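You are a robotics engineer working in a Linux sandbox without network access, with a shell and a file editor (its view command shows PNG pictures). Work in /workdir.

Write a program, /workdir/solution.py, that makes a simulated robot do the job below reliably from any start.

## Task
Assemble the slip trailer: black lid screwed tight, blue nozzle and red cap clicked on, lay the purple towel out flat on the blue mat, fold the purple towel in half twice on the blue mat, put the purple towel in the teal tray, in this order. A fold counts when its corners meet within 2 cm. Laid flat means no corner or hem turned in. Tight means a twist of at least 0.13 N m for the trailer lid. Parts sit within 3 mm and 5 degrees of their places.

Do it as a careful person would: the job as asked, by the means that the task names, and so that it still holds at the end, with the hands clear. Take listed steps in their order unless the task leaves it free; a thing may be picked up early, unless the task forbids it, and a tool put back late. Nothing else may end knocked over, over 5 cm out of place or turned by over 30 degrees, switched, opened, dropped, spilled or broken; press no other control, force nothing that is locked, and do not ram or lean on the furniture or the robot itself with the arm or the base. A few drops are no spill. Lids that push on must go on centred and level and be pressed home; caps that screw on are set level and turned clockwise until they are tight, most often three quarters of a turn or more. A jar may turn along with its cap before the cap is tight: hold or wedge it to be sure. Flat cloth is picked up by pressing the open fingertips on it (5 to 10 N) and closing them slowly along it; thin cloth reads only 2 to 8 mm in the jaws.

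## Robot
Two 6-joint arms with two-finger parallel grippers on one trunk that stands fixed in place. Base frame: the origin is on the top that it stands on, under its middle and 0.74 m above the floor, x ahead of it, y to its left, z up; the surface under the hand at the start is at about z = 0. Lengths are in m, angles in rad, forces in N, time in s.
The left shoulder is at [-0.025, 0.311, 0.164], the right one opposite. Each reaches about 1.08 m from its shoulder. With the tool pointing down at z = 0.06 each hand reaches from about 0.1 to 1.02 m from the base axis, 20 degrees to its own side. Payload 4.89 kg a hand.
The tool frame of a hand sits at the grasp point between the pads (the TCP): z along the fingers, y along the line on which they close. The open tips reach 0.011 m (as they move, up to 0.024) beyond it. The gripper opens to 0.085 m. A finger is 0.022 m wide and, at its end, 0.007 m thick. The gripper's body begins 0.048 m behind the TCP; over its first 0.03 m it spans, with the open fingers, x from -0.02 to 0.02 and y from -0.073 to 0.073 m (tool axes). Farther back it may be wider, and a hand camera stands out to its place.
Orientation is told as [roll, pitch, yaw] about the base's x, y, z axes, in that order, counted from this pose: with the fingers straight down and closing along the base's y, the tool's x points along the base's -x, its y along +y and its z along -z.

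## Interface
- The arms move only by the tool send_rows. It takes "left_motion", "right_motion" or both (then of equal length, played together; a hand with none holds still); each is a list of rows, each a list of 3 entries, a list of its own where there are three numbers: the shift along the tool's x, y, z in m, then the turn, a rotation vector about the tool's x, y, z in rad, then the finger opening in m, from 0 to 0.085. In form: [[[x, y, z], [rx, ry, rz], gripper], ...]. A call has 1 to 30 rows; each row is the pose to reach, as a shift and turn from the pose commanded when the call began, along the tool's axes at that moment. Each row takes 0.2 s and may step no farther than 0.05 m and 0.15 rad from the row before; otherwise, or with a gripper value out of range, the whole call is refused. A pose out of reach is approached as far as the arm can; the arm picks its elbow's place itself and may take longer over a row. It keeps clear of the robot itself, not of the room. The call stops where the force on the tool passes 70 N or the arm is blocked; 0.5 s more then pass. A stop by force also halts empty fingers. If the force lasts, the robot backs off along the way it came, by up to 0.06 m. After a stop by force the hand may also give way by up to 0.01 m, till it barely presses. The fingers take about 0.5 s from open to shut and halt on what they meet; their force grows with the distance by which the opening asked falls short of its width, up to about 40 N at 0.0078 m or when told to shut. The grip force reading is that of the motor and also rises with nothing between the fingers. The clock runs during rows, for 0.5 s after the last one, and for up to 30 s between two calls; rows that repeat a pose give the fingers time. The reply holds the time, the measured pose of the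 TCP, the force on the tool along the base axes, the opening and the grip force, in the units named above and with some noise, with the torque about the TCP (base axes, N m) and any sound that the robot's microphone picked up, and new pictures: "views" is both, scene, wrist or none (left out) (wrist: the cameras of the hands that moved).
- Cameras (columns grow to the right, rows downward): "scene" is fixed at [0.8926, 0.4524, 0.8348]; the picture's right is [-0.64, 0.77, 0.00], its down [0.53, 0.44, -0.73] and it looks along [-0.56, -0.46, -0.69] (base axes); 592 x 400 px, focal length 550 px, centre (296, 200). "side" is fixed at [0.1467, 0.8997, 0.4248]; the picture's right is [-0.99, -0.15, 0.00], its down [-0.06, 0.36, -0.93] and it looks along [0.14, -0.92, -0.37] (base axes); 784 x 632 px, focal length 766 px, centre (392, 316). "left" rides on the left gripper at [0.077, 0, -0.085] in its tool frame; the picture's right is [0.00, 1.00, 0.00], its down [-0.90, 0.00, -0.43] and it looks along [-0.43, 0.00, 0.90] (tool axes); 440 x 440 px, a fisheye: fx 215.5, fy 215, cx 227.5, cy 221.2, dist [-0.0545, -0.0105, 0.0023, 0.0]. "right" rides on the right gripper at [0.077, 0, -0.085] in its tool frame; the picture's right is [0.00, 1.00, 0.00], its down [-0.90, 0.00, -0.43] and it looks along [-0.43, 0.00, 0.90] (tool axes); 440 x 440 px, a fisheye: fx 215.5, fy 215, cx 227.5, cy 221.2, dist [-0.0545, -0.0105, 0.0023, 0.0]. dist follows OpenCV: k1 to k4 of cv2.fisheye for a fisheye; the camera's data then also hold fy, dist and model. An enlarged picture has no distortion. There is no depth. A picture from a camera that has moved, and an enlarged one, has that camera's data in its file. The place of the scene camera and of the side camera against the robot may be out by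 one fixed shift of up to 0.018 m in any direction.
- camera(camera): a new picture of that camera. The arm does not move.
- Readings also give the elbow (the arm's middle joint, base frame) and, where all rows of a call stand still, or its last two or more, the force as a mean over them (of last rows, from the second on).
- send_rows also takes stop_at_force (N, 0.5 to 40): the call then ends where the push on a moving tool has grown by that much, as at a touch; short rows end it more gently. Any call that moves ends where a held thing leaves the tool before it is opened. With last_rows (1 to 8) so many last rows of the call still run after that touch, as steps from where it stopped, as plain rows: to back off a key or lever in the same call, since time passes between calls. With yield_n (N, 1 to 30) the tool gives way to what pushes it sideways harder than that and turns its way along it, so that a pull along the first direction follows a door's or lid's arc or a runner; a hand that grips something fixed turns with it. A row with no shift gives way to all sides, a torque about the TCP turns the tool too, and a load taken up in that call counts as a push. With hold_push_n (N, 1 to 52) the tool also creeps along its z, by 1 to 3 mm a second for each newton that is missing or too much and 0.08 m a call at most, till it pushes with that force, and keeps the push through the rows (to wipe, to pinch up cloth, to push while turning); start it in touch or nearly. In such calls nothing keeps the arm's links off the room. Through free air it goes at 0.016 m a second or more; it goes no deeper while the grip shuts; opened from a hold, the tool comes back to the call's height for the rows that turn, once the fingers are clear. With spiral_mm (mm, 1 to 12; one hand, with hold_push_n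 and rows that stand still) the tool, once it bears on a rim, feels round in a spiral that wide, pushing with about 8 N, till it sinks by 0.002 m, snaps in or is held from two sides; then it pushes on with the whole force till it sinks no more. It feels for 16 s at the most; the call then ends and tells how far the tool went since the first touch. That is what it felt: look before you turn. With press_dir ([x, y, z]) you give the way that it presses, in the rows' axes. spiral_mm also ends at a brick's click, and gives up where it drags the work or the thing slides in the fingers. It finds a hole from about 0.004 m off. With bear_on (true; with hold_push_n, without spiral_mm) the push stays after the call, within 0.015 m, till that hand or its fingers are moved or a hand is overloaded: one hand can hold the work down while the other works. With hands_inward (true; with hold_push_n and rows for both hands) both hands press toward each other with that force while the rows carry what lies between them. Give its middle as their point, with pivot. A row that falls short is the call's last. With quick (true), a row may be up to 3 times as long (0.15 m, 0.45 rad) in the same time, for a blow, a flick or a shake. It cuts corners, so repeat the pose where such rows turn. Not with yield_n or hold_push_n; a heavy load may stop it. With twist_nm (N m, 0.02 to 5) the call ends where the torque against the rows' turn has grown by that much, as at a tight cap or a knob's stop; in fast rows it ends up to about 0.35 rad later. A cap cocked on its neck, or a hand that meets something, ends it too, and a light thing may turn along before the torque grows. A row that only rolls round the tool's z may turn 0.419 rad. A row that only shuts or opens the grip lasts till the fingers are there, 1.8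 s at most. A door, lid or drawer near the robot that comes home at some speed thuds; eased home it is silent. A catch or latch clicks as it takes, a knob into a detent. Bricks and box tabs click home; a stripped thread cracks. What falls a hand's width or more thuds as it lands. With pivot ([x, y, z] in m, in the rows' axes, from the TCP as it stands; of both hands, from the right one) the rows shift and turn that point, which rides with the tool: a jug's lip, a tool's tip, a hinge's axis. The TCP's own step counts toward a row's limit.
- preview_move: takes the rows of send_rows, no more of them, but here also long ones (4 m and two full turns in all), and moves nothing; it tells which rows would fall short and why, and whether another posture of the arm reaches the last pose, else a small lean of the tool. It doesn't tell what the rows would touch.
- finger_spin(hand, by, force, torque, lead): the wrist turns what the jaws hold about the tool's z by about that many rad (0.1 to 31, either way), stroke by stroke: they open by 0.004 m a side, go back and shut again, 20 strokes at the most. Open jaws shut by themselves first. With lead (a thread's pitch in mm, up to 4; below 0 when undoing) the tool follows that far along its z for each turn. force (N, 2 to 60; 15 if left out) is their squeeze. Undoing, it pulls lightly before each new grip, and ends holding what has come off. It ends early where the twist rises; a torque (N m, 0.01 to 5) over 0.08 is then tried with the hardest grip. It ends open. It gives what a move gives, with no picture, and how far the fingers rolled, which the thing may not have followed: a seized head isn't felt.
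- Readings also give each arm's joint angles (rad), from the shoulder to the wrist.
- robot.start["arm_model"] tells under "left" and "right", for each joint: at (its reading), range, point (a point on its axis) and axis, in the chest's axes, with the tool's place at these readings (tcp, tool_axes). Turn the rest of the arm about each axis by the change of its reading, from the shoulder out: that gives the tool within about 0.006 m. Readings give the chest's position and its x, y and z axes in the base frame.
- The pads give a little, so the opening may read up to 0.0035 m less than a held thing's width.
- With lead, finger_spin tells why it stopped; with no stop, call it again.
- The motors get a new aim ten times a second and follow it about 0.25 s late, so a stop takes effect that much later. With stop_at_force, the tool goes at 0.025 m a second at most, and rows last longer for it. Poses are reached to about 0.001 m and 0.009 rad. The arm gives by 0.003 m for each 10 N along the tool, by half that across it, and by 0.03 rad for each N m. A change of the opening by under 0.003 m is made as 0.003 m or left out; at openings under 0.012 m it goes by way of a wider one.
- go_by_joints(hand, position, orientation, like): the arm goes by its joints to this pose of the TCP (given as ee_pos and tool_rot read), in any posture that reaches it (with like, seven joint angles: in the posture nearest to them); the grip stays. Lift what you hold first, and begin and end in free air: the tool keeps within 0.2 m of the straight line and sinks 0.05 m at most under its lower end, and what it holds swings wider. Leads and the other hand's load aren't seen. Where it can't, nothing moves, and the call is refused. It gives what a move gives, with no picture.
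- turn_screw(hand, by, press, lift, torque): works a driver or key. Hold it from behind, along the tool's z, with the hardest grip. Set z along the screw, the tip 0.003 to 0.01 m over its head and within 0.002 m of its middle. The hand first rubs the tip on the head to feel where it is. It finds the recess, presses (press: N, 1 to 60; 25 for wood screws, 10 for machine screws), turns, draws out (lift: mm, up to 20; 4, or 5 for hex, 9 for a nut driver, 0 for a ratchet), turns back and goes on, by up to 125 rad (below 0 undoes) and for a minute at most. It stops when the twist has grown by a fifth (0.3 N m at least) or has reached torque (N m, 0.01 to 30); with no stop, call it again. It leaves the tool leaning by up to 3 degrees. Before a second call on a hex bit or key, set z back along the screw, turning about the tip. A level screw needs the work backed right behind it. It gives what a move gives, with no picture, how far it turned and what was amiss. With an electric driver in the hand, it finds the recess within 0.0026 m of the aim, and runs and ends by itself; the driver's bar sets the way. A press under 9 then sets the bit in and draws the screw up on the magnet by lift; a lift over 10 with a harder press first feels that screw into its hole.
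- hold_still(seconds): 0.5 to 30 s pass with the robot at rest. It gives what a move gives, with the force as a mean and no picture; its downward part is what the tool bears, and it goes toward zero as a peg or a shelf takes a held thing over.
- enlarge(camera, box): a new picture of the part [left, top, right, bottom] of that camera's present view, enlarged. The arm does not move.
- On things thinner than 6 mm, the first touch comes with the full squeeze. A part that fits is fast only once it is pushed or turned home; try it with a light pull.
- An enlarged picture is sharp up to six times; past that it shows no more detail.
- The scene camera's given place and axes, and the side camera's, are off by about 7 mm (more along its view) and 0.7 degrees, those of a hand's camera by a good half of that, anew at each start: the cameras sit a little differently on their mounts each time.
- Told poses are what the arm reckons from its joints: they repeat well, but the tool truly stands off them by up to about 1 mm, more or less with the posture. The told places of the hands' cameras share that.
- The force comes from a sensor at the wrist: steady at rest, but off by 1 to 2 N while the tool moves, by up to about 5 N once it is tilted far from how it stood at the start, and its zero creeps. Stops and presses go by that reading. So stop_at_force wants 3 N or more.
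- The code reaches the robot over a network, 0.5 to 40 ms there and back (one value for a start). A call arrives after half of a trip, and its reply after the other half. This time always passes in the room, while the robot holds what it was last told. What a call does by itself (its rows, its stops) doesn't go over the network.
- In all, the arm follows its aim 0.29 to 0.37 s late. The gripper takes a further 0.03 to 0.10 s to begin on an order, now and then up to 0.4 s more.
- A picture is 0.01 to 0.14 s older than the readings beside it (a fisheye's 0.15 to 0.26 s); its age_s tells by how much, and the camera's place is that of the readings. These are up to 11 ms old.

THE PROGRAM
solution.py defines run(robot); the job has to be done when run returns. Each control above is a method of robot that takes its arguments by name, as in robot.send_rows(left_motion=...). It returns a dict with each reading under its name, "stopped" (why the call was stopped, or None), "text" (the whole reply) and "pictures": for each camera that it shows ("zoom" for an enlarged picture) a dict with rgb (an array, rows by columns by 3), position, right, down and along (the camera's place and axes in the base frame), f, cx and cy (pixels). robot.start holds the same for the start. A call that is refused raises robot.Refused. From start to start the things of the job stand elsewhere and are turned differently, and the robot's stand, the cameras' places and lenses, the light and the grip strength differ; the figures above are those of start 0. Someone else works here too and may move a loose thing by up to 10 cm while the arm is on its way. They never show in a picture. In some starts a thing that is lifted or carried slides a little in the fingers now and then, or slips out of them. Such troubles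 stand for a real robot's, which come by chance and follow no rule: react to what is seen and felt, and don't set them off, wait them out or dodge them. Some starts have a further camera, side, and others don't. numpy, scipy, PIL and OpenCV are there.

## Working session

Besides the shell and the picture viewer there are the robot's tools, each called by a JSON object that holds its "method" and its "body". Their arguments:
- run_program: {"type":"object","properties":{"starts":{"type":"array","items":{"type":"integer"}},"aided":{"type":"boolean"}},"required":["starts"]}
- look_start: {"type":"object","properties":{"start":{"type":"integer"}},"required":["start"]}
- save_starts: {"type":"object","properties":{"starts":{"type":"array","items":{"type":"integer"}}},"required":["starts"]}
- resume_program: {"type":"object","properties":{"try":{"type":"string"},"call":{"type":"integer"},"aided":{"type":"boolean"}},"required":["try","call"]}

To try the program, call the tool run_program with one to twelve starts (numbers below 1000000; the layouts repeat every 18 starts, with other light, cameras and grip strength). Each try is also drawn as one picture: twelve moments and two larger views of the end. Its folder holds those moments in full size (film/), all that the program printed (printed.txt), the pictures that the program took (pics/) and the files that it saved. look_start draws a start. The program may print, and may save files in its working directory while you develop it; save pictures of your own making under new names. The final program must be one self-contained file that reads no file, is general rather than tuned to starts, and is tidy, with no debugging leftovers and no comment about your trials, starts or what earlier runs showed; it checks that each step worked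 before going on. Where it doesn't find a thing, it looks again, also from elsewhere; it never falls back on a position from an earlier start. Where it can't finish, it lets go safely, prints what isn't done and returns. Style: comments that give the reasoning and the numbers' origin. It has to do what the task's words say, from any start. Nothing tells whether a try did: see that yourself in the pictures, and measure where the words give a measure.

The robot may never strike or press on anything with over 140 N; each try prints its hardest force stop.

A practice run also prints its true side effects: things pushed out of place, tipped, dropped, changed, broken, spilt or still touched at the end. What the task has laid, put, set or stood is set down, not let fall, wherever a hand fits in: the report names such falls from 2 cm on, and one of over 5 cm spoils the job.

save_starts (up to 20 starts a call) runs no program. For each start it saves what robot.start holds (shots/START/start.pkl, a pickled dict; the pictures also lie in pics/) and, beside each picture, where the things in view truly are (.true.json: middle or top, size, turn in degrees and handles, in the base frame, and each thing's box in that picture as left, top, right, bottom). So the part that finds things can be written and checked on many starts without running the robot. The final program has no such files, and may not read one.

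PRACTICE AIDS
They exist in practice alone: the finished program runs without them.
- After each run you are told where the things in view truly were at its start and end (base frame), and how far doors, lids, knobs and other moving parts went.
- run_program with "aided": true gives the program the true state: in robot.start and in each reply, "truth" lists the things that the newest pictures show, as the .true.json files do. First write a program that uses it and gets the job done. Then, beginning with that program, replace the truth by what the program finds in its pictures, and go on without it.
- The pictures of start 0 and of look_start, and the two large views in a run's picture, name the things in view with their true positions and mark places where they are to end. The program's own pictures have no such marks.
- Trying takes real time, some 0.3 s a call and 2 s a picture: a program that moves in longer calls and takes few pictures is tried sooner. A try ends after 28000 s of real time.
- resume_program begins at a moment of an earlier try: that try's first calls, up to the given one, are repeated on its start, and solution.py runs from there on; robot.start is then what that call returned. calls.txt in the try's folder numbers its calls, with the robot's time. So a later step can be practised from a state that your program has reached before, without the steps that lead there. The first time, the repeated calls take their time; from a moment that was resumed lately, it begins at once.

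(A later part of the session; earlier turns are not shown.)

{"method": "run_program", "body": {"starts": [62,63,64,65,66,67,68,69,70,71,72,73], "aided": true}}

```text
start 62: the program ran to its end; ended at 397 s after 220 calls; force stops 0; side effects: none; picture: runs/070_start62/film.png
truly, at the start (base frame, m): slip trailer bottle middle [0.584, -0.116, 0.042], turned 92.0 degrees; trailer lid middle [0.16, -0.069, 0.013], turned 109.0 degrees; trailer nozzle middle [0.245, -0.153, 0.007], turned -60.0 degrees; nozzle cap middle [0.453, -0.114, 0.008], turned -153.0 degrees; purple towel middle [0.3, 0.222, 0.021], its own corners [[0.219, 0.204, 0.003], [0.323, 0.298, 0.004], [0.432, 0.205, 0.003], [0.239, 0.124, 0.003]], 29% lying open; blue mat top [0.42, 0.175, 0.0], turned -90.0 degrees; teal tray top [0.527, -0.344, 0.004], turned -116.0 degrees; round sponge middle [0.87, -0.41, 0.134]; teal tray middle [0.527, -0.344, 0.02], turned -26.0 degrees; clay pat middle [0.86, -0.3, 0.134], turned -81.0 degrees; clay pat middle [0.86, -0.15, 0.134], turned -79.0 degrees; clay pat middle [0.86, -0.225, 0.134], turned -79.0 degrees
truly, at the end (base frame, m): slip trailer bottle middle [0.584, -0.116, 0.042], turned 92.0 degrees; trailer lid middle [0.16, -0.069, 0.013], turned 109.0 degrees; trailer nozzle middle [0.245, -0.153, 0.007], turned -60.0 degrees; nozzle cap middle [0.453, -0.114, 0.008], turned -153.0 degrees; purple towel middle [0.496, -0.33, 0.016], its own corners [[0.567, -0.414, 0.026], [0.557, -0.432, 0.017], [0.56, -0.425, 0.012], [0.557, -0.42, 0.007]], 28% lying open; blue mat top [0.42, 0.175, 0.0], turned -90.0 degrees; teal tray top [0.527, -0.344, 0.004], turned -116.0 degrees; teal tray middle [0.527, -0.344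, 0.02], turned -26.0 degrees; folded orange t-shirt middle [0.351, 0.6, 0.031], turned -89.0 degrees; round sponge middle [0.87, -0.41, 0.134]; folded orange t-shirt middle [0.35, 0.592, 0.01], turned -91.0 degrees; clay pat middle [0.86, -0.3, 0.134], turned -81.0 degrees; clay pat middle [0.86, -0.225, 0.134], turned -79.0 degrees; orange t-shirt middle [0.655, 0.625, 0.036], its own corners (two of the hem, then the upper outer ends) [[0.585, 0.623, 0.006], [0.647, 0.624, 0.006], [0.685, 0.529, 0.005], [0.598, 0.705, 0.009]], the middle of its top edge [0.74, 0.627, 0.007], 19% lying open; clay pat middle [0.86, -0.15, 0.134], turned -79.0 degrees; shirt basket middle [0.65, 0.62, 0.03], turned -90.0 degrees
truly, parts that move: clay scale tare button slides from 0 (shut) to 2 (open) mm: -0 at the start, -0 to -0 on the way, -0 at the end; tile press die tray slides from 0 (shut) to 115 (open) mm: 0 at the start, 0 to 0 on the way, 0 at the end
VARIANT last {'n': 1, 'vary': {'ctwist': [0, -0.07], 'cgap': [16, 19]}}

start 63: the program ran to its end; ended at 387 s after 205 calls; force stops 0; side effects: none; picture: runs/070_start63/film.png
truly, at the start (base frame, m): slip trailer bottle middle [0.577, -0.177, 0.042], turned -120.0 degrees; trailer lid middle [0.484, -0.202, 0.013], turned 88.0 degrees; trailer nozzle middle [0.269, -0.23, 0.007], turned -109.0 degrees; nozzle cap middle [0.358, -0.189, 0.008], turned 177.0 degrees; purple towel middle [0.3, 0.172, 0.021], its own corners [[0.219, 0.154, 0.003], [0.323, 0.248, 0.004], [0.432, 0.155, 0.003], [0.239, 0.074, 0.003]], 29% lying open; blue mat top [0.42, 0.125, 0.0], turned -90.0 degrees; teal tray top [0.41, -0.389, 0.004], turned -88.0 degrees; teal tray middle [0.41, -0.389, 0.02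], turned 2.0 degrees
truly, at the end (base frame, m): slip trailer bottle middle [0.577, -0.177, 0.042], turned -120.0 degrees; trailer lid middle [0.484, -0.202, 0.013], turned 88.0 degrees; trailer nozzle middle [0.269, -0.23, 0.007], turned -109.0 degrees; nozzle cap middle [0.358, -0.189, 0.008], turned 177.0 degrees; purple towel middle [0.383, -0.395, 0.015], its own corners [[0.487, -0.437, 0.027], [0.484, -0.453, 0.016], [0.484, -0.447, 0.012], [0.483, -0.441, 0.007]], 28% lying open; blue mat top [0.42, 0.125, 0.0], turned -90.0 degrees; teal tray top [0.41, -0.389, 0.004], turned -88.0 degrees; teal tray middle [0.41, -0.389, 0.02], turned 2.0 degrees; folded orange t-shirt middle [0.351, 0.55, 0.031], turned -89.0 degrees; folded orange t-shirt middle [0.35, 0.542, 0.01], turned -91.0 degrees; round sponge middle [0.87, -0.46, 0.134]; clay pat middle [0.86, -0.35, 0.134], turned -81.0 degrees; orange t-shirt middle [0.655, 0.575, 0.036], its own corners (two of the hem, then the upper outer ends) [[0.585, 0.573, 0.006], [0.647, 0.574, 0.006], [0.685, 0.479, 0.005], [0.598, 0.655, 0.009]], the middle of its top edge [0.74, 0.577, 0.007], 19% lying open; clay pat middle [0.86, -0.275, 0.134], turned -79.0 degrees; shirt basket middle [0.65, 0.57, 0.03], turned -90.0 degrees
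truly, parts that move: clay scale tare button slides from 0 (shut) to 2 (open) mm: -0 at the start, -0 to -0 on the way, -0 at the end
VARIANT {'n': 1, 'vary': {'ctwist': [0, -0.07], 'cgap': [16, 19]}}

start 64: the program ran to its end; ended at 396 s after 205 calls; force stops 0; side effects: none; picture: runs/070_start64/film.png
truly, at the start (base frame, m): slip trailer bottle middle [0.557, -0.267, 0.042], turned -80.0 degrees; trailer lid middle [0.434, -0.293, 0.013], turned -106.0 degrees; trailer nozzle middle [0.37, -0.292, 0.007], turned -89.0 degrees; nozzle cap middle [0.268, -0.334, 0.008], turned -165.0 degrees; purple towel middle [0.25, 0.072, 0.021], its own corners [[0.169, 0.054, 0.003], [0.273, 0.148, 0.004], [0.382, 0.055, 0.003], [0.189, -0.025, 0.003]], 29% lying open; blue mat top [0.37, 0.025, 0.0], turned -90.0 degrees; teal tray top [0.316, -0.5, 0.004], turned -97.0 degrees; teal tray middle [0.316, -0.5, 0.02], turned -7.0 degrees; round sponge middle [0.82, -0.56, 0.134]; clay pat middle [0.81, -0.3, 0.134], turned -79.0 degrees; clay pat middle [0.81, -0.45, 0.134], turned -81.0 degrees
truly, at the end (base frame, m): slip trailer bottle middle [0.63, -0.259, 0.042], turned -80.0 degrees; trailer lid middle [0.434, -0.293, 0.013], turned -106.0 degrees; trailer nozzle middle [0.37, -0.292, 0.007], turned -89.0 degrees; nozzle cap middle [0.268, -0.334, 0.008], turned -165.0 degrees; purple towel middle [0.289, -0.502, 0.015], its own corners [[0.388, -0.556, 0.025], [0.382, -0.574, 0.022], [0.382, -0.566, 0.013], [0.382, -0.561, 0.007]], 28% lying open; blue mat top [0.37, 0.025, 0.0], turned -90.0 degrees; teal tray top [0.316, -0.5, 0.004], turned -97.0 degrees; teal tray middle [0.316, -0.5, 0.02], turned -7.0 degrees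; folded orange t-shirt middle [0.301, 0.45, 0.031], turned -89.0 degrees; folded orange t-shirt middle [0.3, 0.442, 0.01], turned -91.0 degrees; orange t-shirt middle [0.605, 0.475, 0.036], its own corners (two of the hem, then the upper outer ends) [[0.535, 0.473, 0.006], [0.596, 0.474, 0.006], [0.635, 0.379, 0.005], [0.548, 0.556, 0.009]], the middle of its top edge [0.69, 0.477, 0.007], 19% lying open; shirt basket middle [0.6, 0.47, 0.03], turned -90.0 degrees; round sponge middle [0.82, -0.56, 0.134]
truly, parts that move: clay scale tare button slides from 0 (shut) to 2 (open) mm: -0 at the start, -0 to -0 on the way, -0 at the end
VARIANT last {'n': 1, 'vary': {'ctwist': [0, -0.07], 'cgap': [16, 19]}}

start 65: the program ran to its end; ended at 280 s after 167 calls; force stops 0; side effects: club towel is still touched; picture: runs/070_start65/film.png
truly, at the start (base frame, m): slip trailer bottle middle [0.305, -0.176, 0.042], turned -87.0 degrees; trailer lid middle [0.515, -0.187, 0.013], turned -126.0 degrees; trailer nozzle middle [0.213, -0.283, 0.007], turned -98.0 degrees; nozzle cap middle [0.462, -0.167, 0.008], turned 176.0 degrees; purple towel middle [0.3, 0.172, 0.021], its own corners [[0.219, 0.154, 0.003], [0.323, 0.248, 0.004], [0.432, 0.155, 0.003], [0.239, 0.074, 0.003]], 29% lying open; blue mat top [0.42, 0.125, 0.0], turned -90.0 degrees; teal tray top [0.499, -0.397, 0.004], turned -87.0 degrees; teal tray middle [0.499, -0.397, 0.02], turned 3.0 degrees
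truly, at the end (base frame, m): slip trailer bottle middle [0.305, -0.176, 0.042], turned -87.0 degrees; trailer lid middle [0.484, -0.225, 0.013], turned 125.0 degrees; trailer nozzle middle [0.213, -0.283, 0.007], turned -98.0 degrees; nozzle cap middle [0.462, -0.167, 0.008], turned 176.0 degrees; purple towel middle [0.435, -0.447, 0.113], its own corners [[0.461, -0.485, 0.334], [0.406, -0.452, 0.012], [0.489, -0.265, 0.017], [0.494, -0.493, 0.08]], 24% lying open; blue mat top [0.42, 0.125, 0.0], turned -90.0 degrees; teal tray top [0.496, -0.364, 0.004], turned -91.0 degrees; folded orange t-shirt middle [0.351, 0.55, 0.031], turned -89.0 degrees; folded orange t-shirt middle [0.35, 0.542, 0.01], turned -91.0 degrees; teal tray middle [0.496, -0.364, 0.02], turned -1.0 degrees; orange t-shirt middle [0.655, 0.575, 0.036], its own corners (two of the hem, then the upper outer ends) [[0.585, 0.573, 0.006], [0.647, 0.574, 0.006], [0.685, 0.479, 0.005], [0.598, 0.655, 0.009]], the middle of its top edge [0.74, 0.577, 0.007], 19% lying open; shirt basket middle [0.65, 0.57, 0.03], turned -90.0 degrees
truly, parts that move: clay scale tare button slides from 0 (shut) to 2 (open) mm: -0 at the start, -0 to -0 on the way, -0 at the end
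VARIANT last {'n': 1, 'vary': {'ctwist': [0, -0.07], 'cgap': [16, 19]}}

start 66: the program ran to its end; ended at 397 s after 222 calls; force stops 0; side effects: none; picture: runs/070_start66/film.png
truly, at the start (base frame, m): slip trailer bottle middle [0.412, -0.202, 0.042], turned -40.0 degrees; trailer lid middle [0.564, -0.235, 0.013], turned -45.0 degrees; trailer nozzle middle [0.271, -0.261, 0.007], turned 71.0 degrees; nozzle cap middle [0.481, -0.23, 0.008], turned -109.0 degrees; purple towel middle [0.25, 0.122, 0.021], its own corners [[0.169, 0.104, 0.003], [0.273, 0.198, 0.004], [0.382, 0.105, 0.003], [0.189, 0.024, 0.003]], 29% lying open; blue mat top [0.37, 0.075, 0.0], turned -90.0 degrees; teal tray top [0.459, -0.417, 0.004], turned -92.0 degrees; teal tray middle [0.459, -0.417, 0.02], turned -2.0 degrees; clay pat middle [0.81, -0.25, 0.134], turned -79.0 degrees; round sponge middle [0.82, -0.51, 0.134]
truly, at the end (base frame, m): slip trailer bottle middle [0.412, -0.202, 0.042], turned -40.0 degrees; trailer lid middle [0.564, -0.235, 0.013], turned -45.0 degrees; trailer nozzle middle [0.271, -0.261, 0.007], turned 71.0 degrees; nozzle cap middle [0.481, -0.23, 0.008], turned -109.0 degrees; purple towel middle [0.431, -0.424, 0.016], its own corners [[0.532, -0.475, 0.025], [0.528, -0.493, 0.02], [0.524, -0.488, 0.014], [0.525, -0.48, 0.007]], 28% lying open; blue mat top [0.37, 0.075, 0.0], turned -90.0 degrees; teal tray top [0.459, -0.417, 0.004], turned -92.0 degrees; teal tray middle [0.459, -0.417, 0.02], turned -2.0 degrees; round sponge middle [0.82, -0.51, 0.134]; clay pat middle [0.81, -0.4, 0.134], turned -81.0 degrees; folded orange t-shirt middle [0.301, 0.5, 0.031], turned -89.0 degrees; clay pat middle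 [0.81, -0.325, 0.134], turned -79.0 degrees; folded orange t-shirt middle [0.3, 0.492, 0.01], turned -91.0 degrees; clay pat middle [0.81, -0.25, 0.134], turned -79.0 degrees; orange t-shirt middle [0.605, 0.525, 0.036], its own corners (two of the hem, then the upper outer ends) [[0.535, 0.523, 0.006], [0.597, 0.524, 0.006], [0.635, 0.429, 0.005], [0.548, 0.605, 0.009]], the middle of its top edge [0.69, 0.527, 0.007], 19% lying open; shirt basket middle [0.6, 0.52, 0.03], turned -90.0 degrees
truly, parts that move: clay scale tare button slides from 0 (shut) to 2 (open) mm: -0 at the start, -0 to -0 on the way, -0 at the end
VARIANT last {'n': 1, 'vary': {'ctwist': [0, -0.07], 'cgap': [16, 19]}}

start 67: the program ran to its end; ended at 401 s after 221 calls; force stops 0; side effects: none; picture: runs/070_start67/film.png
truly, at the start (base frame, m): slip trailer bottle middle [0.547, -0.265, 0.042], turned -45.0 degrees; trailer lid middle [0.442, -0.273, 0.013], turned -2.0 degrees; trailer nozzle middle [0.277, -0.293, 0.007], turned -9.0 degrees; nozzle cap middle [0.166, -0.289, 0.008], turned -148.0 degrees; purple towel middle [0.25, 0.072, 0.021], its own corners [[0.169, 0.054, 0.003], [0.273, 0.148, 0.004], [0.382, 0.055, 0.003], [0.189, -0.025, 0.003]], 29% lying open; blue mat top [0.37, 0.025, 0.0], turned -90.0 degrees; teal tray top [0.312, -0.505, 0.004], turned -89.0 degrees; clay pat middle [0.81, -0.3, 0.134], turned -79.0 degrees; clay pat middle [0.81, -0.375, 0.134], turned -79.0 degrees; clay pat middle [0.81, -0.45, 0.134], turned -81.0 degrees; clay scale tare button middle [0.945, -0.324, 0.139], slid to -0.0 (shut 0.0, open 0.002); round sponge middle [0.82, -0.56, 0.134]; clay scale middle [1.0, -0.41, 0.129], turned 180.0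 degrees
truly, at the end (base frame, m): slip trailer bottle middle [0.507, -0.233, 0.042], turned -46.0 degrees; trailer lid middle [0.442, -0.273, 0.013], turned -2.0 degrees; trailer nozzle middle [0.277, -0.293, 0.007], turned -9.0 degrees; nozzle cap middle [0.166, -0.289, 0.008], turned -148.0 degrees; purple towel middle [0.282, -0.511, 0.016], its own corners [[0.387, -0.556, 0.027], [0.381, -0.574, 0.016], [0.378, -0.569, 0.011], [0.381, -0.56, 0.007]], 28% lying open; blue mat top [0.37, 0.025, 0.0], turned -90.0 degrees; teal tray top [0.312, -0.505, 0.004], turned -89.0 degrees; teal tray middle [0.312, -0.505, 0.02], turned 1.0 degrees; folded orange t-shirt middle [0.301, 0.45, 0.031], turned -89.0 degrees; folded orange t-shirt middle [0.3, 0.442, 0.01], turned -91.0 degrees; orange t-shirt middle [0.605, 0.475, 0.036], its own corners (two of the hem, then the upper outer ends) [[0.535, 0.473, 0.006], [0.596, 0.474, 0.006], [0.635, 0.379, 0.005], [0.548, 0.556, 0.009]], the middle of its top edge [0.69, 0.477, 0.007], 19% lying open; shirt basket middle [0.6, 0.47, 0.03], turned -90.0 degrees; round sponge middle [0.82, -0.56, 0.134]; clay pat middle [0.81, -0.45, 0.134], turned -81.0 degrees
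truly, parts that move: clay scale tare button slides from 0 (shut) to 2 (open) mm: -0 at the start, -0 to -0 on the way, -0 at the end
VARIANT last {'n': 1, 'vary': {'ctwist': [0, -0.07], 'cgap': [16, 19]}}

start 68: the program ran to its end; ended at 406 s after 223 calls; force stops 0; side effects: none; picture: runs/070_start68/film.png
truly, at the start (base frame, m): slip trailer bottle middle [0.384, -0.231, 0.042], turned -91.0 degrees; trailer lid middle [0.245, -0.283, 0.013], turned -71.0 degrees; trailer nozzle middle [0.182, -0.213, 0.007], turned -64.0 degrees; nozzle cap middle [0.114, -0.266, 0.008], turned 71.0 degrees; purple towel middle [0.25, 0.122, 0.021], its own corners [[0.169, 0.104, 0.003], [0.273, 0.198, 0.004], [0.382, 0.105, 0.003], [0.189, 0.024, 0.003]], 29% lying open; blue mat top [0.37, 0.075, 0.0], turned -90.0 degrees; teal tray top [0.409, -0.452, 0.004], turned -94.0 degrees; clay pat middle [0.81, -0.25, 0.134], turned -79.0 degrees; teal tray middle [0.409, -0.452, 0.02], turned -4.0 degrees
truly, at the end (base frame, m): slip trailer bottle middle [0.384, -0.231, 0.042], turned -91.0 degrees; trailer lid middle [0.245, -0.283, 0.013], turned -71.0 degrees; trailer nozzle middle [0.182, -0.213, 0.007], turned -64.0 degrees; nozzle cap middle [0.114, -0.266, 0.008], turned 71.0 degrees; purple towel middle [0.383, -0.46, 0.015], its own corners [[0.485, -0.508, 0.026], [0.477, -0.527, 0.013], [0.481, -0.516, 0.013], [0.48, -0.513, 0.007]], 27% lying open; blue mat top [0.37, 0.075, 0.0], turned -90.0 degrees; teal tray top [0.409, -0.452, 0.004], turned -94.0 degrees; teal tray middle [0.409, -0.452, 0.02], turned -4.0 degrees; folded orange t-shirt middle [0.301, 0.5, 0.031], turned -89.0 degrees; round sponge middle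 [0.82, -0.51, 0.134]; folded orange t-shirt middle [0.3, 0.492, 0.01], turned -91.0 degrees; clay pat middle [0.81, -0.4, 0.134], turned -81.0 degrees; orange t-shirt middle [0.605, 0.525, 0.036], its own corners (two of the hem, then the upper outer ends) [[0.535, 0.523, 0.006], [0.597, 0.524, 0.006], [0.635, 0.429, 0.005], [0.548, 0.605, 0.009]], the middle of its top edge [0.69, 0.527, 0.007], 19% lying open; clay pat middle [0.81, -0.325, 0.134], turned -79.0 degrees; shirt basket middle [0.6, 0.52, 0.03], turned -90.0 degrees; clay pat middle [0.81, -0.25, 0.134], turned -79.0 degrees
truly, parts that move: clay scale tare button slides from 0 (shut) to 2 (open) mm: -0 at the start, -0 to -0 on the way, -0 at the end
VARIANT last {'n': 1, 'vary': {'ctwist': [0, -0.07], 'cgap': [16, 19]}}

start 69: the program ran to its end; ended at 377 s after 204 calls; force stops 0; side effects: none; picture: runs/070_start69/film.png
truly, at the start (base frame, m): slip trailer bottle middle [0.119, -0.085, 0.042], turned -110.0 degrees; trailer lid middle [0.21, -0.16, 0.013], turned -161.0 degrees; trailer nozzle middle [0.499, -0.137, 0.007], turned -173.0 degrees; nozzle cap middle [0.309, -0.167, 0.008], turned 119.0 degrees; purple towel middle [0.25, 0.222, 0.021], its own corners [[0.169, 0.204, 0.003], [0.273, 0.298, 0.004], [0.382, 0.205, 0.003], [0.189, 0.125, 0.003]], 29% lying open; blue mat top [0.37, 0.175, 0.0], turned -90.0 degrees; teal tray top [0.315, -0.351, 0.004], turned -80.0 degrees; teal tray middle [0.315, -0.351, 0.02], turned 10.0 degrees; round sponge middle [0.82, -0.41, 0.134]; clay pat middle [0.81, -0.3, 0.134], turned -81.0 degrees
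truly, at the end (base frame, m): slip trailer bottle middle [0.119, -0.085, 0.042], turned -110.0 degrees; trailer lid middle [0.21, -0.16, 0.013], turned -161.0 degrees; trailer nozzle middle [0.499, -0.137, 0.007], turned -173.0 degrees; nozzle cap middle [0.309, -0.167, 0.008], turned 119.0 degrees; purple towel middle [0.29, -0.36, 0.016], its own corners [[0.394, -0.39, 0.027], [0.396, -0.409, 0.02], [0.393, -0.405, 0.012], [0.398, -0.393, 0.007]], 28% lying open; blue mat top [0.37, 0.175, 0.0], turned -90.0 degrees; teal tray top [0.315, -0.351, 0.004], turned -80.0 degrees; teal tray middle [0.315, -0.351, 0.02], turned 10.0 degrees; folded orange t-shirt middle [0.301, 0.6, 0.031], turned -89.0 degrees; folded orange t-shirt middle [0.3, 0.592, 0.01], turned -91.0 degrees; orange t-shirt middle [0.605, 0.625, 0.036], its own corners (two of the hem, then the upper outer ends) [[0.535, 0.623, 0.006], [0.596, 0.624, 0.006], [0.635, 0.529, 0.005], [0.548, 0.706, 0.009]], the middle of its top edge [0.69, 0.627, 0.007], 19% lying open; shirt basket middle [0.6, 0.62, 0.03], turned -90.0 degrees; round sponge middle [0.82, -0.41, 0.134]; clay pat middle [0.81, -0.3, 0.134], turned -81.0 degrees
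truly, parts that move: clay scale tare button slides from 0 (shut) to 2 (open) mm: -0 at the start, -0 to -0 on the way, -0 at the end
VARIANT last {'n': 1, 'vary': {'ctwist': [0, -0.07], 'cgap': [16, 19]}}

start 70: the program ran to its end; ended at 350 s after 181 calls; force stops 0; side effects: club towel is still touched; picture: runs/070_start70/film.png
truly, at the start (base frame, m): slip trailer bottle middle [0.53, -0.169, 0.042], turned 169.0 degrees; trailer lid middle [0.407, -0.199, 0.013], turned 144.0 degrees; trailer nozzle middle [0.257, -0.175, 0.007], turned -163.0 degrees; nozzle cap middle [0.475, -0.21, 0.008], turned -83.0 degrees; purple towel middle [0.3, 0.172, 0.021], its own corners [[0.219, 0.154, 0.003], [0.323, 0.248, 0.004], [0.432, 0.155, 0.003], [0.239, 0.074, 0.003]], 29% lying open; blue mat top [0.42, 0.125, 0.0], turned -90.0 degrees; teal tray top [0.33, -0.395, 0.004], turned -94.0 degrees; round sponge middle [0.87, -0.46, 0.134]; teal tray middle [0.33, -0.395, 0.02], turned -4.0 degrees; clay pat middle [0.86, -0.35, 0.134], turned -81.0 degrees; clay pat middle [0.86, -0.2, 0.134], turned -79.0 degrees
truly, at the end (base frame, m): slip trailer bottle middle [0.53, -0.169, 0.042], turned 169.0 degrees; trailer lid middle [0.407, -0.199, 0.013], turned 144.0 degrees; trailer nozzle middle [0.257, -0.175, 0.007], turned -163.0 degrees; nozzle cap middle [0.475, -0.21, 0.008], turned -83.0 degrees; purple towel middle [0.23, -0.404, 0.038], its own corners [[0.14, -0.368, 0.068], [0.148, -0.426, 0.076], [0.178, -0.474, 0.073], [0.268, -0.485, 0.032]], 19% lying open; blue mat top [0.42, 0.125, 0.0], turned -90.0 degrees; teal tray top [0.33, -0.395, 0.004], turned -94.0 degrees; folded orange t-shirt middle [0.351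, 0.55, 0.031], turned -89.0 degrees; folded orange t-shirt middle [0.35, 0.542, 0.01], turned -91.0 degrees; teal tray middle [0.33, -0.395, 0.02], turned -4.0 degrees; orange t-shirt middle [0.655, 0.575, 0.036], its own corners (two of the hem, then the upper outer ends) [[0.585, 0.573, 0.006], [0.647, 0.574, 0.006], [0.685, 0.479, 0.005], [0.598, 0.655, 0.009]], the middle of its top edge [0.74, 0.577, 0.007], 19% lying open; shirt basket middle [0.65, 0.57, 0.03], turned -90.0 degrees
truly, parts that move: clay scale tare button slides from 0 (shut) to 2 (open) mm: -0 at the start, -0 to -0 on the way, -0 at the end
VARIANT last {'n': 1, 'vary': {'ctwist': [0, -0.07], 'cgap': [16, 19]}}

start 71: the program ran to its end; ended at 394 s after 205 calls; force stops 0; side effects: none; picture: runs/070_start71/film.png
truly, at the start (base frame, m): slip trailer bottle middle [0.583, -0.319, 0.042], turned 60.0 degrees; trailer lid middle [0.441, -0.272, 0.013], turned 137.0 degrees; trailer nozzle middle [0.352, -0.261, 0.007], turned 149.0 degrees; nozzle cap middle [0.321, -0.329, 0.008], turned -3.0 degrees; purple towel middle [0.3, 0.072, 0.021], its own corners [[0.219, 0.054, 0.003], [0.323, 0.148, 0.004], [0.432, 0.055, 0.003], [0.239, -0.026, 0.003]], 29% lying open; blue mat top [0.42, 0.025, 0.0], turned -90.0 degrees; teal tray top [0.369, -0.48, 0.004], turned -86.0 degrees; teal tray middle [0.369, -0.48, 0.02], turned 4.0 degrees
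truly, at the end (base frame, m): slip trailer bottle middle [0.583, -0.319, 0.042], turned 60.0 degrees; trailer lid middle [0.441, -0.272, 0.013], turned 137.0 degrees; trailer nozzle middle [0.352, -0.261, 0.007], turned 149.0 degrees; nozzle cap middle [0.321, -0.329, 0.008], turned -3.0 degrees; purple towel middle [0.346, -0.485, 0.016], its own corners [[0.451, -0.525, 0.027], [0.448, -0.543, 0.017], [0.449, -0.537, 0.012], [0.448, -0.531, 0.007]], 27% lying open; blue mat top [0.42, 0.025, 0.0], turned -90.0 degrees; teal tray top [0.369, -0.48, 0.004], turned -86.0 degrees; teal tray middle [0.369, -0.48, 0.02], turned 4.0 degrees; folded orange t-shirt middle [0.351, 0.45, 0.031], turned -89.0 degrees; folded orange t-shirt middle [0.35, 0.442, 0.01], turned -91.0 degrees; round sponge middle [0.87, -0.56, 0.134]; clay pat middle [0.86, -0.45, 0.134], turned -81.0 degrees; orange t-shirt middle [0.655, 0.475, 0.036], its own corners (two of the hem, then the upper outer ends) [[0.585, 0.473, 0.006], [0.647, 0.474, 0.006], [0.685, 0.379, 0.005], [0.598, 0.555, 0.009]], the middle of its top edge [0.74, 0.477, 0.007], 19% lying open; shirt basket middle [0.65, 0.47, 0.03], turned -90.0 degrees; clay pat middle [0.86, -0.375, 0.134], turned -79.0 degrees
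truly, parts that move: clay scale tare button slides from 0 (shut) to 2 (open) mm: -0 at the start, -0 to -0 on the way, -0 at the end
VARIANT last {'n': 1, 'vary': {'ctwist': [0, -0.07], 'cgap': [16, 19]}}

start 72: the program ran to its end; ended at 399 s after 206 calls; force stops 0; side effects: none; picture: runs/070_start72/film.png
truly, at the start (base frame, m): slip trailer bottle middle [0.543, -0.162, 0.042], turned 14.0 degrees; trailer lid middle [0.409, -0.198, 0.013], turned -108.0 degrees; trailer nozzle middle [0.233, -0.135, 0.007], turned -75.0 degrees; nozzle cap middle [0.278, -0.233, 0.008], turned 59.0 degrees; purple towel middle [0.3, 0.172, 0.021], its own corners [[0.219, 0.154, 0.003], [0.323, 0.248, 0.004], [0.432, 0.155, 0.003], [0.239, 0.074, 0.003]], 29% lying open; blue mat top [0.42, 0.125, 0.0], turned -90.0 degrees; teal tray top [0.489, -0.382, 0.004], turned -85.0 degrees; teal tray middle [0.489, -0.382, 0.02], turned 5.0 degrees; clay pat middle [0.86, -0.2, 0.134], turned -79.0 degrees; round sponge middle [0.87, -0.46, 0.134]; word stamp middle [0.84, -0.86, 0.149], turned -175.0 degrees; clay pat middle [0.86, -0.275, 0.134], turned -79.0 degrees
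truly, at the end (base frame, m): slip trailer bottle middle [0.543, -0.162, 0.042], turned 14.0 degrees; trailer lid middle [0.409, -0.198, 0.013], turned -108.0 degrees; trailer nozzle middle [0.233, -0.135, 0.007], turned -75.0 degrees; nozzle cap middle [0.278, -0.233, 0.008], turned 59.0 degrees; purple towel middle [0.466, -0.392, 0.016], its own corners [[0.574, -0.424, 0.024], [0.574, -0.443, 0.016], [0.57, -0.437, 0.012], [0.568, -0.432, 0.007]], 28% lying open; blue mat top [0.42, 0.125, 0.0], turned -90.0 degrees; teal tray top [0.489, -0.382, 0.004], turned -85.0 degrees; teal tray middle [0.489, -0.382, 0.02], turned 5.0 degrees; round sponge middle [0.87, -0.46, 0.134]; clay pat middle [0.86, -0.35, 0.134], turned -81.0 degrees; folded orange t-shirt middle [0.351, 0.55, 0.031], turned -89.0 degrees; clay pat middle [0.86, -0.275, 0.134], turned -79.0 degrees; folded orange t-shirt middle [0.35, 0.542, 0.01], turned -91.0 degrees; clay pat middle [0.86, -0.2, 0.134], turned -79.0 degrees; orange t-shirt middle [0.655, 0.575, 0.036], its own corners (two of the hem, then the upper outer ends) [[0.585, 0.573, 0.006], [0.647, 0.574, 0.006], [0.685, 0.479, 0.005], [0.598, 0.655, 0.009]], the middle of its top edge [0.74, 0.577, 0.007], 19% lying open; shirt basket middle [0.65, 0.57, 0.03], turned -90.0 degrees
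truly, parts that move: clay scale tare button slides from 0 (shut) to 2 (open) mm: -0 at the start, -0 to -0 on the way, -0 at the end; tile press die tray slides from 0 (shut) to 115 (open) mm: 0 at the start, 0 to 0 on the way, 0 at the end
VARIANT last {'n': 1, 'vary': {'ctwist': [0, -0.07], 'cgap': [16, 19]}}

start 73: the program ran to its end; ended at 398 s after 205 calls; force stops 0; side effects: none; picture: runs/070_start73/film.png
truly, at the start (base frame, m): slip trailer bottle middle [0.511, -0.189, 0.042], turned -31.0 degrees; trailer lid middle [0.213, -0.176, 0.013], turned -91.0 degrees; trailer nozzle middle [0.337, -0.223, 0.007], turned -31.0 degrees; nozzle cap middle [0.248, -0.225, 0.008], turned 94.0 degrees; purple towel middle [0.25, 0.172, 0.021], its own corners [[0.169, 0.154, 0.003], [0.273, 0.248, 0.004], [0.382, 0.155, 0.003], [0.189, 0.074, 0.003]], 29% lying open; blue mat top [0.37, 0.125, 0.0], turned -90.0 degrees; teal tray top [0.42, -0.414, 0.004], turned -75.0 degrees; clay pat middle [0.81, -0.2, 0.134], turned -79.0 degrees; clay pat middle [0.81, -0.275, 0.134], turned -79.0 degrees; teal tray middle [0.42, -0.414, 0.02], turned 15.0 degrees; clay pat middle [0.81, -0.35, 0.134], turned -81.0 degrees
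truly, at the end (base frame, m): slip trailer bottle middle [0.511, -0.189, 0.042], turned -31.0 degrees; trailer lid middle [0.213, -0.176, 0.013], turned -91.0 degrees; trailer nozzle middle [0.337, -0.223, 0.007], turned -31.0 degrees; nozzle cap middle [0.248, -0.225, 0.008], turned 94.0 degrees; purple towel middle [0.392, -0.43, 0.015], its own corners [[0.501, -0.445, 0.027], [0.506, -0.464, 0.019], [0.503, -0.463, 0.012], [0.498, -0.454, 0.007]], 28% lying open; blue mat top [0.37, 0.125, 0.0], turned -90.0 degrees; teal tray top [0.42, -0.414, 0.004], turned -75.0 degrees; teal tray middle [0.42, -0.414, 0.02], turned 15.0 degrees; round sponge middle [0.82, -0.46, 0.134]; folded orange t-shirt middle [0.301, 0.55, 0.031], turned -89.0 degrees; clay pat middle [0.81, -0.35, 0.134], turned -81.0 degrees; folded orange t-shirt middle [0.3, 0.542, 0.01], turned -91.0 degrees; clay pat middle [0.81, -0.275, 0.134], turned -79.0 degrees; orange t-shirt middle [0.605, 0.575, 0.036], its own corners (two of the hem, then the upper outer ends) [[0.535, 0.573, 0.006], [0.597, 0.574, 0.006], [0.635, 0.479, 0.005], [0.548, 0.655, 0.009]], the middle of its top edge [0.69, 0.577, 0.007], 19% lying open; shirt basket middle [0.6, 0.57, 0.03], turned -90.0 degrees; clay pat middle [0.81, -0.2, 0.134], turned -79.0 degrees
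truly, parts that move: clay scale tare button slides from 0 (shut) to 2 (open) mm: -0 at the start, -0 to -0 on the way, -0 at the end
VARIANT last {'n': 1, 'vary': {'ctwist': [0, -0.07], 'cgap': [16, 19]}}
```

```bash
cd /workdir && ls && wc -l fin/*.py exp/cyc.py && cat b.sh && python3 an_cyc.py 070
```

```text
__pycache__
an_cyc.py
an_f1.py
an_flat.py
an_flip.py
an_hook.py
b.sh
exp
fin
fin_ctx8
fin_ctx9
last.sh
layouts.py
lg.sh
lib.py
mont.py
off.py
pics
q.sh
runs
shots
solution.py
src
start0
sum.sh
topmap.py
v
  108 fin/a_geometry.py
  224 fin/b_arms.py
  187 fin/c_views.py
  137 fin/d_shapes.py
   54 fin/dev.py
  190 fin/e_table.py
  249 fin/f_parts.py
  261 fin/g_trailer.py
  236 fin/h_cloth.py
  251 fin/i_towel.py
   29 fin/y_survey.py
   40 exp/cyc.py
 1966 total
#!/bin/bash
# b.sh EXPFILE ['JSON variants']: library + dev harness + experiment -> solution.py
cd /workdir; cat fin/[a-y]_*.py fin/dev.py $1 > solution.py; cat fin/[a-y]_*.py fin/dev.py > lib.py; rm -rf exp/claimed; mkdir exp/claimed; echo "${2:-[0]}" > exp/queue.json; python3 -m py_compile solution.py; date
62.0 0,19 t1 i0123 o0.98 k12 |g44,40 s10 ov-4,5 |9,17,-3/5,7,5=20 |3,11,-10/5,5,6=21 L191 
63.0 -0.07,19 t1 i0123 o0.97 k17 |g43,43 s15 ov-6,-4 |12,17,2/-3,-7,-2=18 |6,12,-4/1,1,4=16 L191 
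64.0 -0.07,19 t1 i0123 o0.98 k16 |g43,43 s11 ov-6,-5 |10,17,2/-5,-9,-4=19 |5,13,-6/1,2,5=19 L200 
65.0 -0.07,16 t1 flat@163 the towel does not lie flat
66.0 -0.07,16 t1 i0123 o0.98 k13 |g46,42 s12 ov-5,-6 |9,13,-3/-5,-3,1=16 |8,13,-5/-1,3,7=18 L167 
67.0 -0.07,16 t1 i0123 o0.98 k15 |g40,40 s12 ov-9,-6 |10,17,0/-4,-7,-3=18 |9,14,-4/-3,0,6=19 L168 
68.0 -0.07,19 t1 i0123 o0.98 k8 |g43,43 s12 ov-10,-3 |9,18,1/-2,-10,-4=21 |3,14,-5/1,-2,5=21 L191 
69.0 0,16 t1 i0123 o0.99 k14 |g43,43 s12 ov-6,0 |12,16,-2/1,-1,-1=18 |11,15,-4/-7,-5,-3=19 L173 
70.0 0,16 t1 i0123 o0.98 k15 |g45,45 s10 ov-1,1 |10,11,-4/1,1,2=15 L175 tray@174 a move ended early (stopped in row 30 (right hand): the held thing left the tool; the commanded pose is now the measured one)
71.0 0,16 t1 i0123 o0.98 k15 |g44,40 s12 ov-11,-1 |10,15,-2/0,-8,0=19 |6,12,-6/1,-1,3=18 L168 
72.0 -0.07,19 t1 i0123 o0.98 k18 |g44,44 s10 ov-5,-1 |9,16,-1/-1,-2,1=17 |5,12,-7/2,5,7=19 L200 
73.0 -0.07,19 t1 i0123 o0.97 k18 |g58,40 s12 ov6,5 |11,11,-4/6,5,1=16 |10,12,-8/2,5,5=20 L187 
```

```bash
cd /workdir && cat fin/h_cloth.py
```

```text
# ---------------------------------------------------------------------------------------------
# Seeing and holding the towel
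# ---------------------------------------------------------------------------------------------

TOWEL_LENGTH, TOWEL_WIDTH, LAYER = 0.395, 0.276, 0.006  # measured in pictures of it lying flat
DIAGONAL = math.hypot(TOWEL_LENGTH, TOWEL_WIDTH)
CLOTH_PUSH = 10  # N; with less the pads slide over a corner instead of gathering it
TIPS = fingertip(0.008)


class Outline:
    """The towel's outline, as points in order."""

    def __init__(self, points):
        self.points = flat(points)
        moments = cv2.moments(points[:, :2].astype(np.float32))
        self.area = moments["m00"]
        self.centre = vec(moments["m10"], moments["m01"], 0) / self.area

    def hems(self, score, length):
        """The point that scores highest, and the directions in which the outline leaves it."""
        tip = self.points[np.argmax(score)]
        ring = np.roll(self.points, -np.argmax(score), axis=0) - tip
        ring = ring[norm(ring) > length]
        return tip, unit(ring[0]), unit(ring[-1])

    def tip(self, score):
        """The point that scores highest, and the direction in which the cloth points there."""
        tip, first, second = self.hems(score, 0.035)
        return tip, -unit(first + second)

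    def farthest_from(self, point):
        return self.tip(norm(self.points - flat(point)))

    def corners(self):
        """Near right, near left, far left, far right: where lines through the four sides meet."""
        box = Rectangle.around(self.points)
        ahead = toward((box.yaw + math.pi / 4) % (math.pi / 2) - math.pi / 4)
        lines = []
        for outward in (-left_of(ahead), -ahead, left_of(ahead), ahead):
            out, along = ((self.points - box.centre) @ axis for axis in (outward, left_of(outward)))
            side = self.points[(out > 0) & (abs(along) < 0.75 * along.max())]
            dx, dy, x, y = cv2.fitLine(side[:, :2].astype(np.float32) * 1000, cv2.DIST_HUBER, 0, 0.01, 0.001)[:, 0]
            lines.append(np.cross(vec(x / 1000, y / 1000, 1), vec(dx, dy, 0)))
        crossing = np.cross(lines, np.roll(lines, -1, axis=0))
        return flat(crossing / crossing[:, 2:])

    @property
    def sides(self):
        """The lengths of the near, left, far and right side."""
        return norm(np.roll(self.corners, -1, axis=0) - self.corners)

    @property
    def blunt(self):
        """For each corner, how far the cloth stays short of it."""
        return norm(self.points - self.corners[:, None]).min(axis=1)


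def tips_of(pose):
    return pose.p + TIPS * pose.R[:, 2]


def with_tips_at(point, R):
    return Pose(point - TIPS * R[:, 2], R)


class Pinch(namedtuple("Pinch", "outer outward yaw gap roll layers", defaults=(0.04, 0.0, 0))):
    """A way to take cloth. One fingertip comes down at `outer`, the other `gap` further inward; a
    `roll` lowers the outer one. With `layers`, the inner finger stays while the outer one sweeps
    that many hems up to it. Without, both gather a ridge midway."""

    def pose(self, height):
        R = leaning(self.outward, self.roll) @ down(self.yaw)
        middle = flat(self.outer) + self.gap / 2 * self.inward + height * UP
        return Pose(middle - fingertip(self.gap) * R[:, 2], R)

    @property
    def inward(self):
        return leaning(self.outward, self.roll) @ -self.outward

    def closing(self, pose):
        gaps = (self.gap, self.gap, *np.arange(self.gap - 0.007, 0.0119, -0.007), 0, 0)
        if self.layers == 4: gaps = [max(gap, V.get('cgap', 16) * 1e-3) for gap in gaps]
        creep = self.inward / 2 if self.layers else 0 * X
        return [(Pose(pose.p + creep * (self.gap - max(gap, 0.004 * self.layers)), pose.R), gap)
                for gap in gaps]


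def ridge_at(point, yaw, gap=0.04):
    """The pinch that raises a ridge at this point, running along `yaw`."""
    across = left_of(toward(yaw))
    return Pinch(point + gap / 2 * across, across, yaw, gap)


class Cloth:
    """Both hands' work with the towel."""

    def __init__(self, table):
        self.table, self.arms, self.eyes = table, table.arms, table.eyes

    @property
    def origin(self):
        """The mat's middle, or as near it as leaves the left hand room in front of its base."""
        return vec(max(self.table.mat.x, 0.4), min(self.table.mat.y, 0.145), 0)

    def outline(self, view, height=LAYER / 2):
        for pixels in patches(cleaned(is_towel(view), 1), 300):
            outline = Outline(view.on_level(pixels, height))
            if self.table.holds(outline.centre) and outline.area > 0.008:
                return outline
        raise Trouble("the towel is not to be seen")

    def park(self, *hands):
        for hand in hands:
            if norm(self.arms.pose(hand).p - PARKED[hand].p) > 0.01:
                self.arms.travel(hand, PARKED[hand], OPEN)

    def hover(self, hand, point, height, yaw=0.0):
        """Bring the hand's camera `height` straight above `point`."""
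        R = down(yaw)
        self.arms.travel(hand, Pose(flat(point) + height * UP - R @ CAMERA_PLACE, R), OPEN)

    def look(self, hand, point, height, layers=1):
        self.hover(hand, point, height)
        return self.outline(self.eyes.wide(hand), LAYER * (layers - 0.5))

    def corner_view(self, hand, corner, height):
        """An enlarged picture of a corner that lies this high, and the outline in it."""
        view = self.eyes.close(hand, flat(corner) + height * UP, 0.055)
        for pixels in patches(cleaned(is_towel(view), 2), 3000):
            return view, Outline(view.on_level(pixels, height))
        raise Trouble("a corner of the towel is not where it should be")

    def reach(self, hand, corner, height, *directions):
        """The corner of the box, with these axes, that just holds all layers at this corner."""
        points = self.corner_view(hand, corner, height)[1].points
        near = points[norm(points - corner) <= max(0.035, norm(points - corner).min())]
        return sum(direction * (near @ direction).max() for direction in directions)

    def pinch(self, pinches, top=0.015):
        """Take the cloth, whose upper side lies under `top`."""
        arms = self.arms
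        for hand, pinch in pinches.items():
            arms.travel(hand, pinch.pose(0.08 + top), pinch.gap)
        arms.move({hand: pinch.pose(top) for hand, pinch in pinches.items()}, seconds=1.2)
        for hand, pinch in pinches.items():
            arms.settle(hand, pinch.pose(top), 0.001)
            arms.touch(hand, top + 0.01)
        for group in [pinches] if all(pinch.layers for pinch in pinches.values()) else pinches:
            hands = group if group is pinches else [group]
            closing = {hand: pinches[hand].closing(arms.pose(hand)) for hand in hands}
            if arms.send(closing, hold_push_n=CLOTH_PUSH):
                arms.grip(hands, 0, 0)  # a stop halts the fingers
        say('PINCH', [(arms.gap(hand), arms.reply[hand + '_finger_force']) for hand in pinches])
        self.check(pinches)

    def check(self, hands):
        """Shut on nothing, the fingers read under 1 mm; on one layer they read 4 mm."""
        for hand in hands:
            if self.arms.gap(hand) < 0.002:
                raise Trouble(f"the {hand} hand has no hold of the towel")

    def sweep(self, ways, seconds):
        self.arms.follow(ways, seconds=seconds)
        self.check(ways)

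    def carry(self, goals, seconds=1.2):
        """At 0.13 m and 0.45 rad a second on average, which hardly sets the towel swinging."""
        starts = {hand: self.arms.pose(hand) for hand in goals}
        for hand, goal in goals.items():
            seconds = max(seconds, norm(goal.p - starts[hand].p) / 0.13,
                          norm(turn_between(starts[hand].R, goal.R)) / 0.45)
        self.sweep({hand: between(starts[hand], goal) for hand, goal in goals.items()}, seconds)

    def swing(self, hand, goal):
        """As carry(), but for one hand, and the way round that the wrist's joints allow."""
        way = round_the_base(hand, self.arms.pose(hand), goal)
        steps = list(itertools.pairwise(map(way, np.linspace(0, 1, 9))))
        self.sweep({hand: way}, max(1.2, sum(norm(b.p - a.p) for a, b in steps) / 0.13,
                                    sum(norm(turn_between(a.R, b.R)) for a, b in steps) / 0.45))

    def to_height(self, hands, height, offset=np.zeros(3), seconds=1.2):
        poses = {hand: self.arms.pose(hand) for hand in hands}
        self.carry({hand: Pose(flat(pose.p) + offset + height * UP, pose.R)
                    for hand, pose in poses.items()}, seconds)

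    def lay(self, hands, run, height, rolls=None, seconds=5.6, brush=0.3):
        """Lay the hanging cloth down behind the hands as they move by `run` and sink to `height`.

        They sink late, so that the free end brushes the table and trails instead of tucking under.
        `rolls` bend the held end the other way while the free end lands: two layers that bend
        only one way slide 10 mm along each other."""
        starts = {hand: self.arms.pose(hand) for hand in hands}

        def leaned(hand, offset, share):
            R = leaning(unit(run), share * rolls[hand]) if rolls else np.eye(3)
            return with_tips_at(tips_of(starts[hand]) + offset, R @ starts[hand].R)

        def laying(hand, s):
            sunk = min(1.0, s / 0.9)
            drop = (tips_of(starts[hand])[2] - height) * (brush * sunk + (1 - brush) * sunk**2.2)
            return leaned(hand, s * run - drop * UP, 1 - smooth((s - 0.54) / 0.46))

        if rolls:
            self.sweep({hand: functools.partial(leaned, hand, 0) for hand in hands}, max(rolls.values()) / 0.4)
            say('GAPS', [self.arms.gap(hand) for hand in hands])
        self.sweep({hand: functools.partial(laying, hand) for hand in hands}, seconds)

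    def release(self, hands):
        self.arms.grip(hands, 0.04, 0.04)
        self.arms.shift(hands, 0.15 * UP)

    def let_go(self):
        """After a mishap: put down what the hands still hold, and take them clear."""
        arms, mat = self.arms, self.table.mat
        arms.wait()
        holding = [hand for hand in HANDS if 0.002 < arms.gap(hand) < 0.02]
        for hand in HANDS:
            if hand not in holding:
                with contextlib.suppress(Trouble):
                    arms.grip([hand], 0.04, 0.04)
                    self.park(hand)
        with contextlib.suppress(Trouble):
            for hand in holding:
                pose = arms.pose(hand)
                if mat.outside(pose.p) > 0 and pose.p[2] > 0.2:
                    self.swing(hand, Pose(self.origin + vec(0, -0.1, pose.p[2]), down()))
        if holding:
            with contextlib.suppress(Trouble):
                self.to_height(holding, 0.06)
            arms.grip(holding, 0.04, 0.04)
        for hand in 2 * HANDS:  # one arm may have to wait till the other is out of its way
            with contextlib.suppress(Trouble):
                self.park(hand)
```

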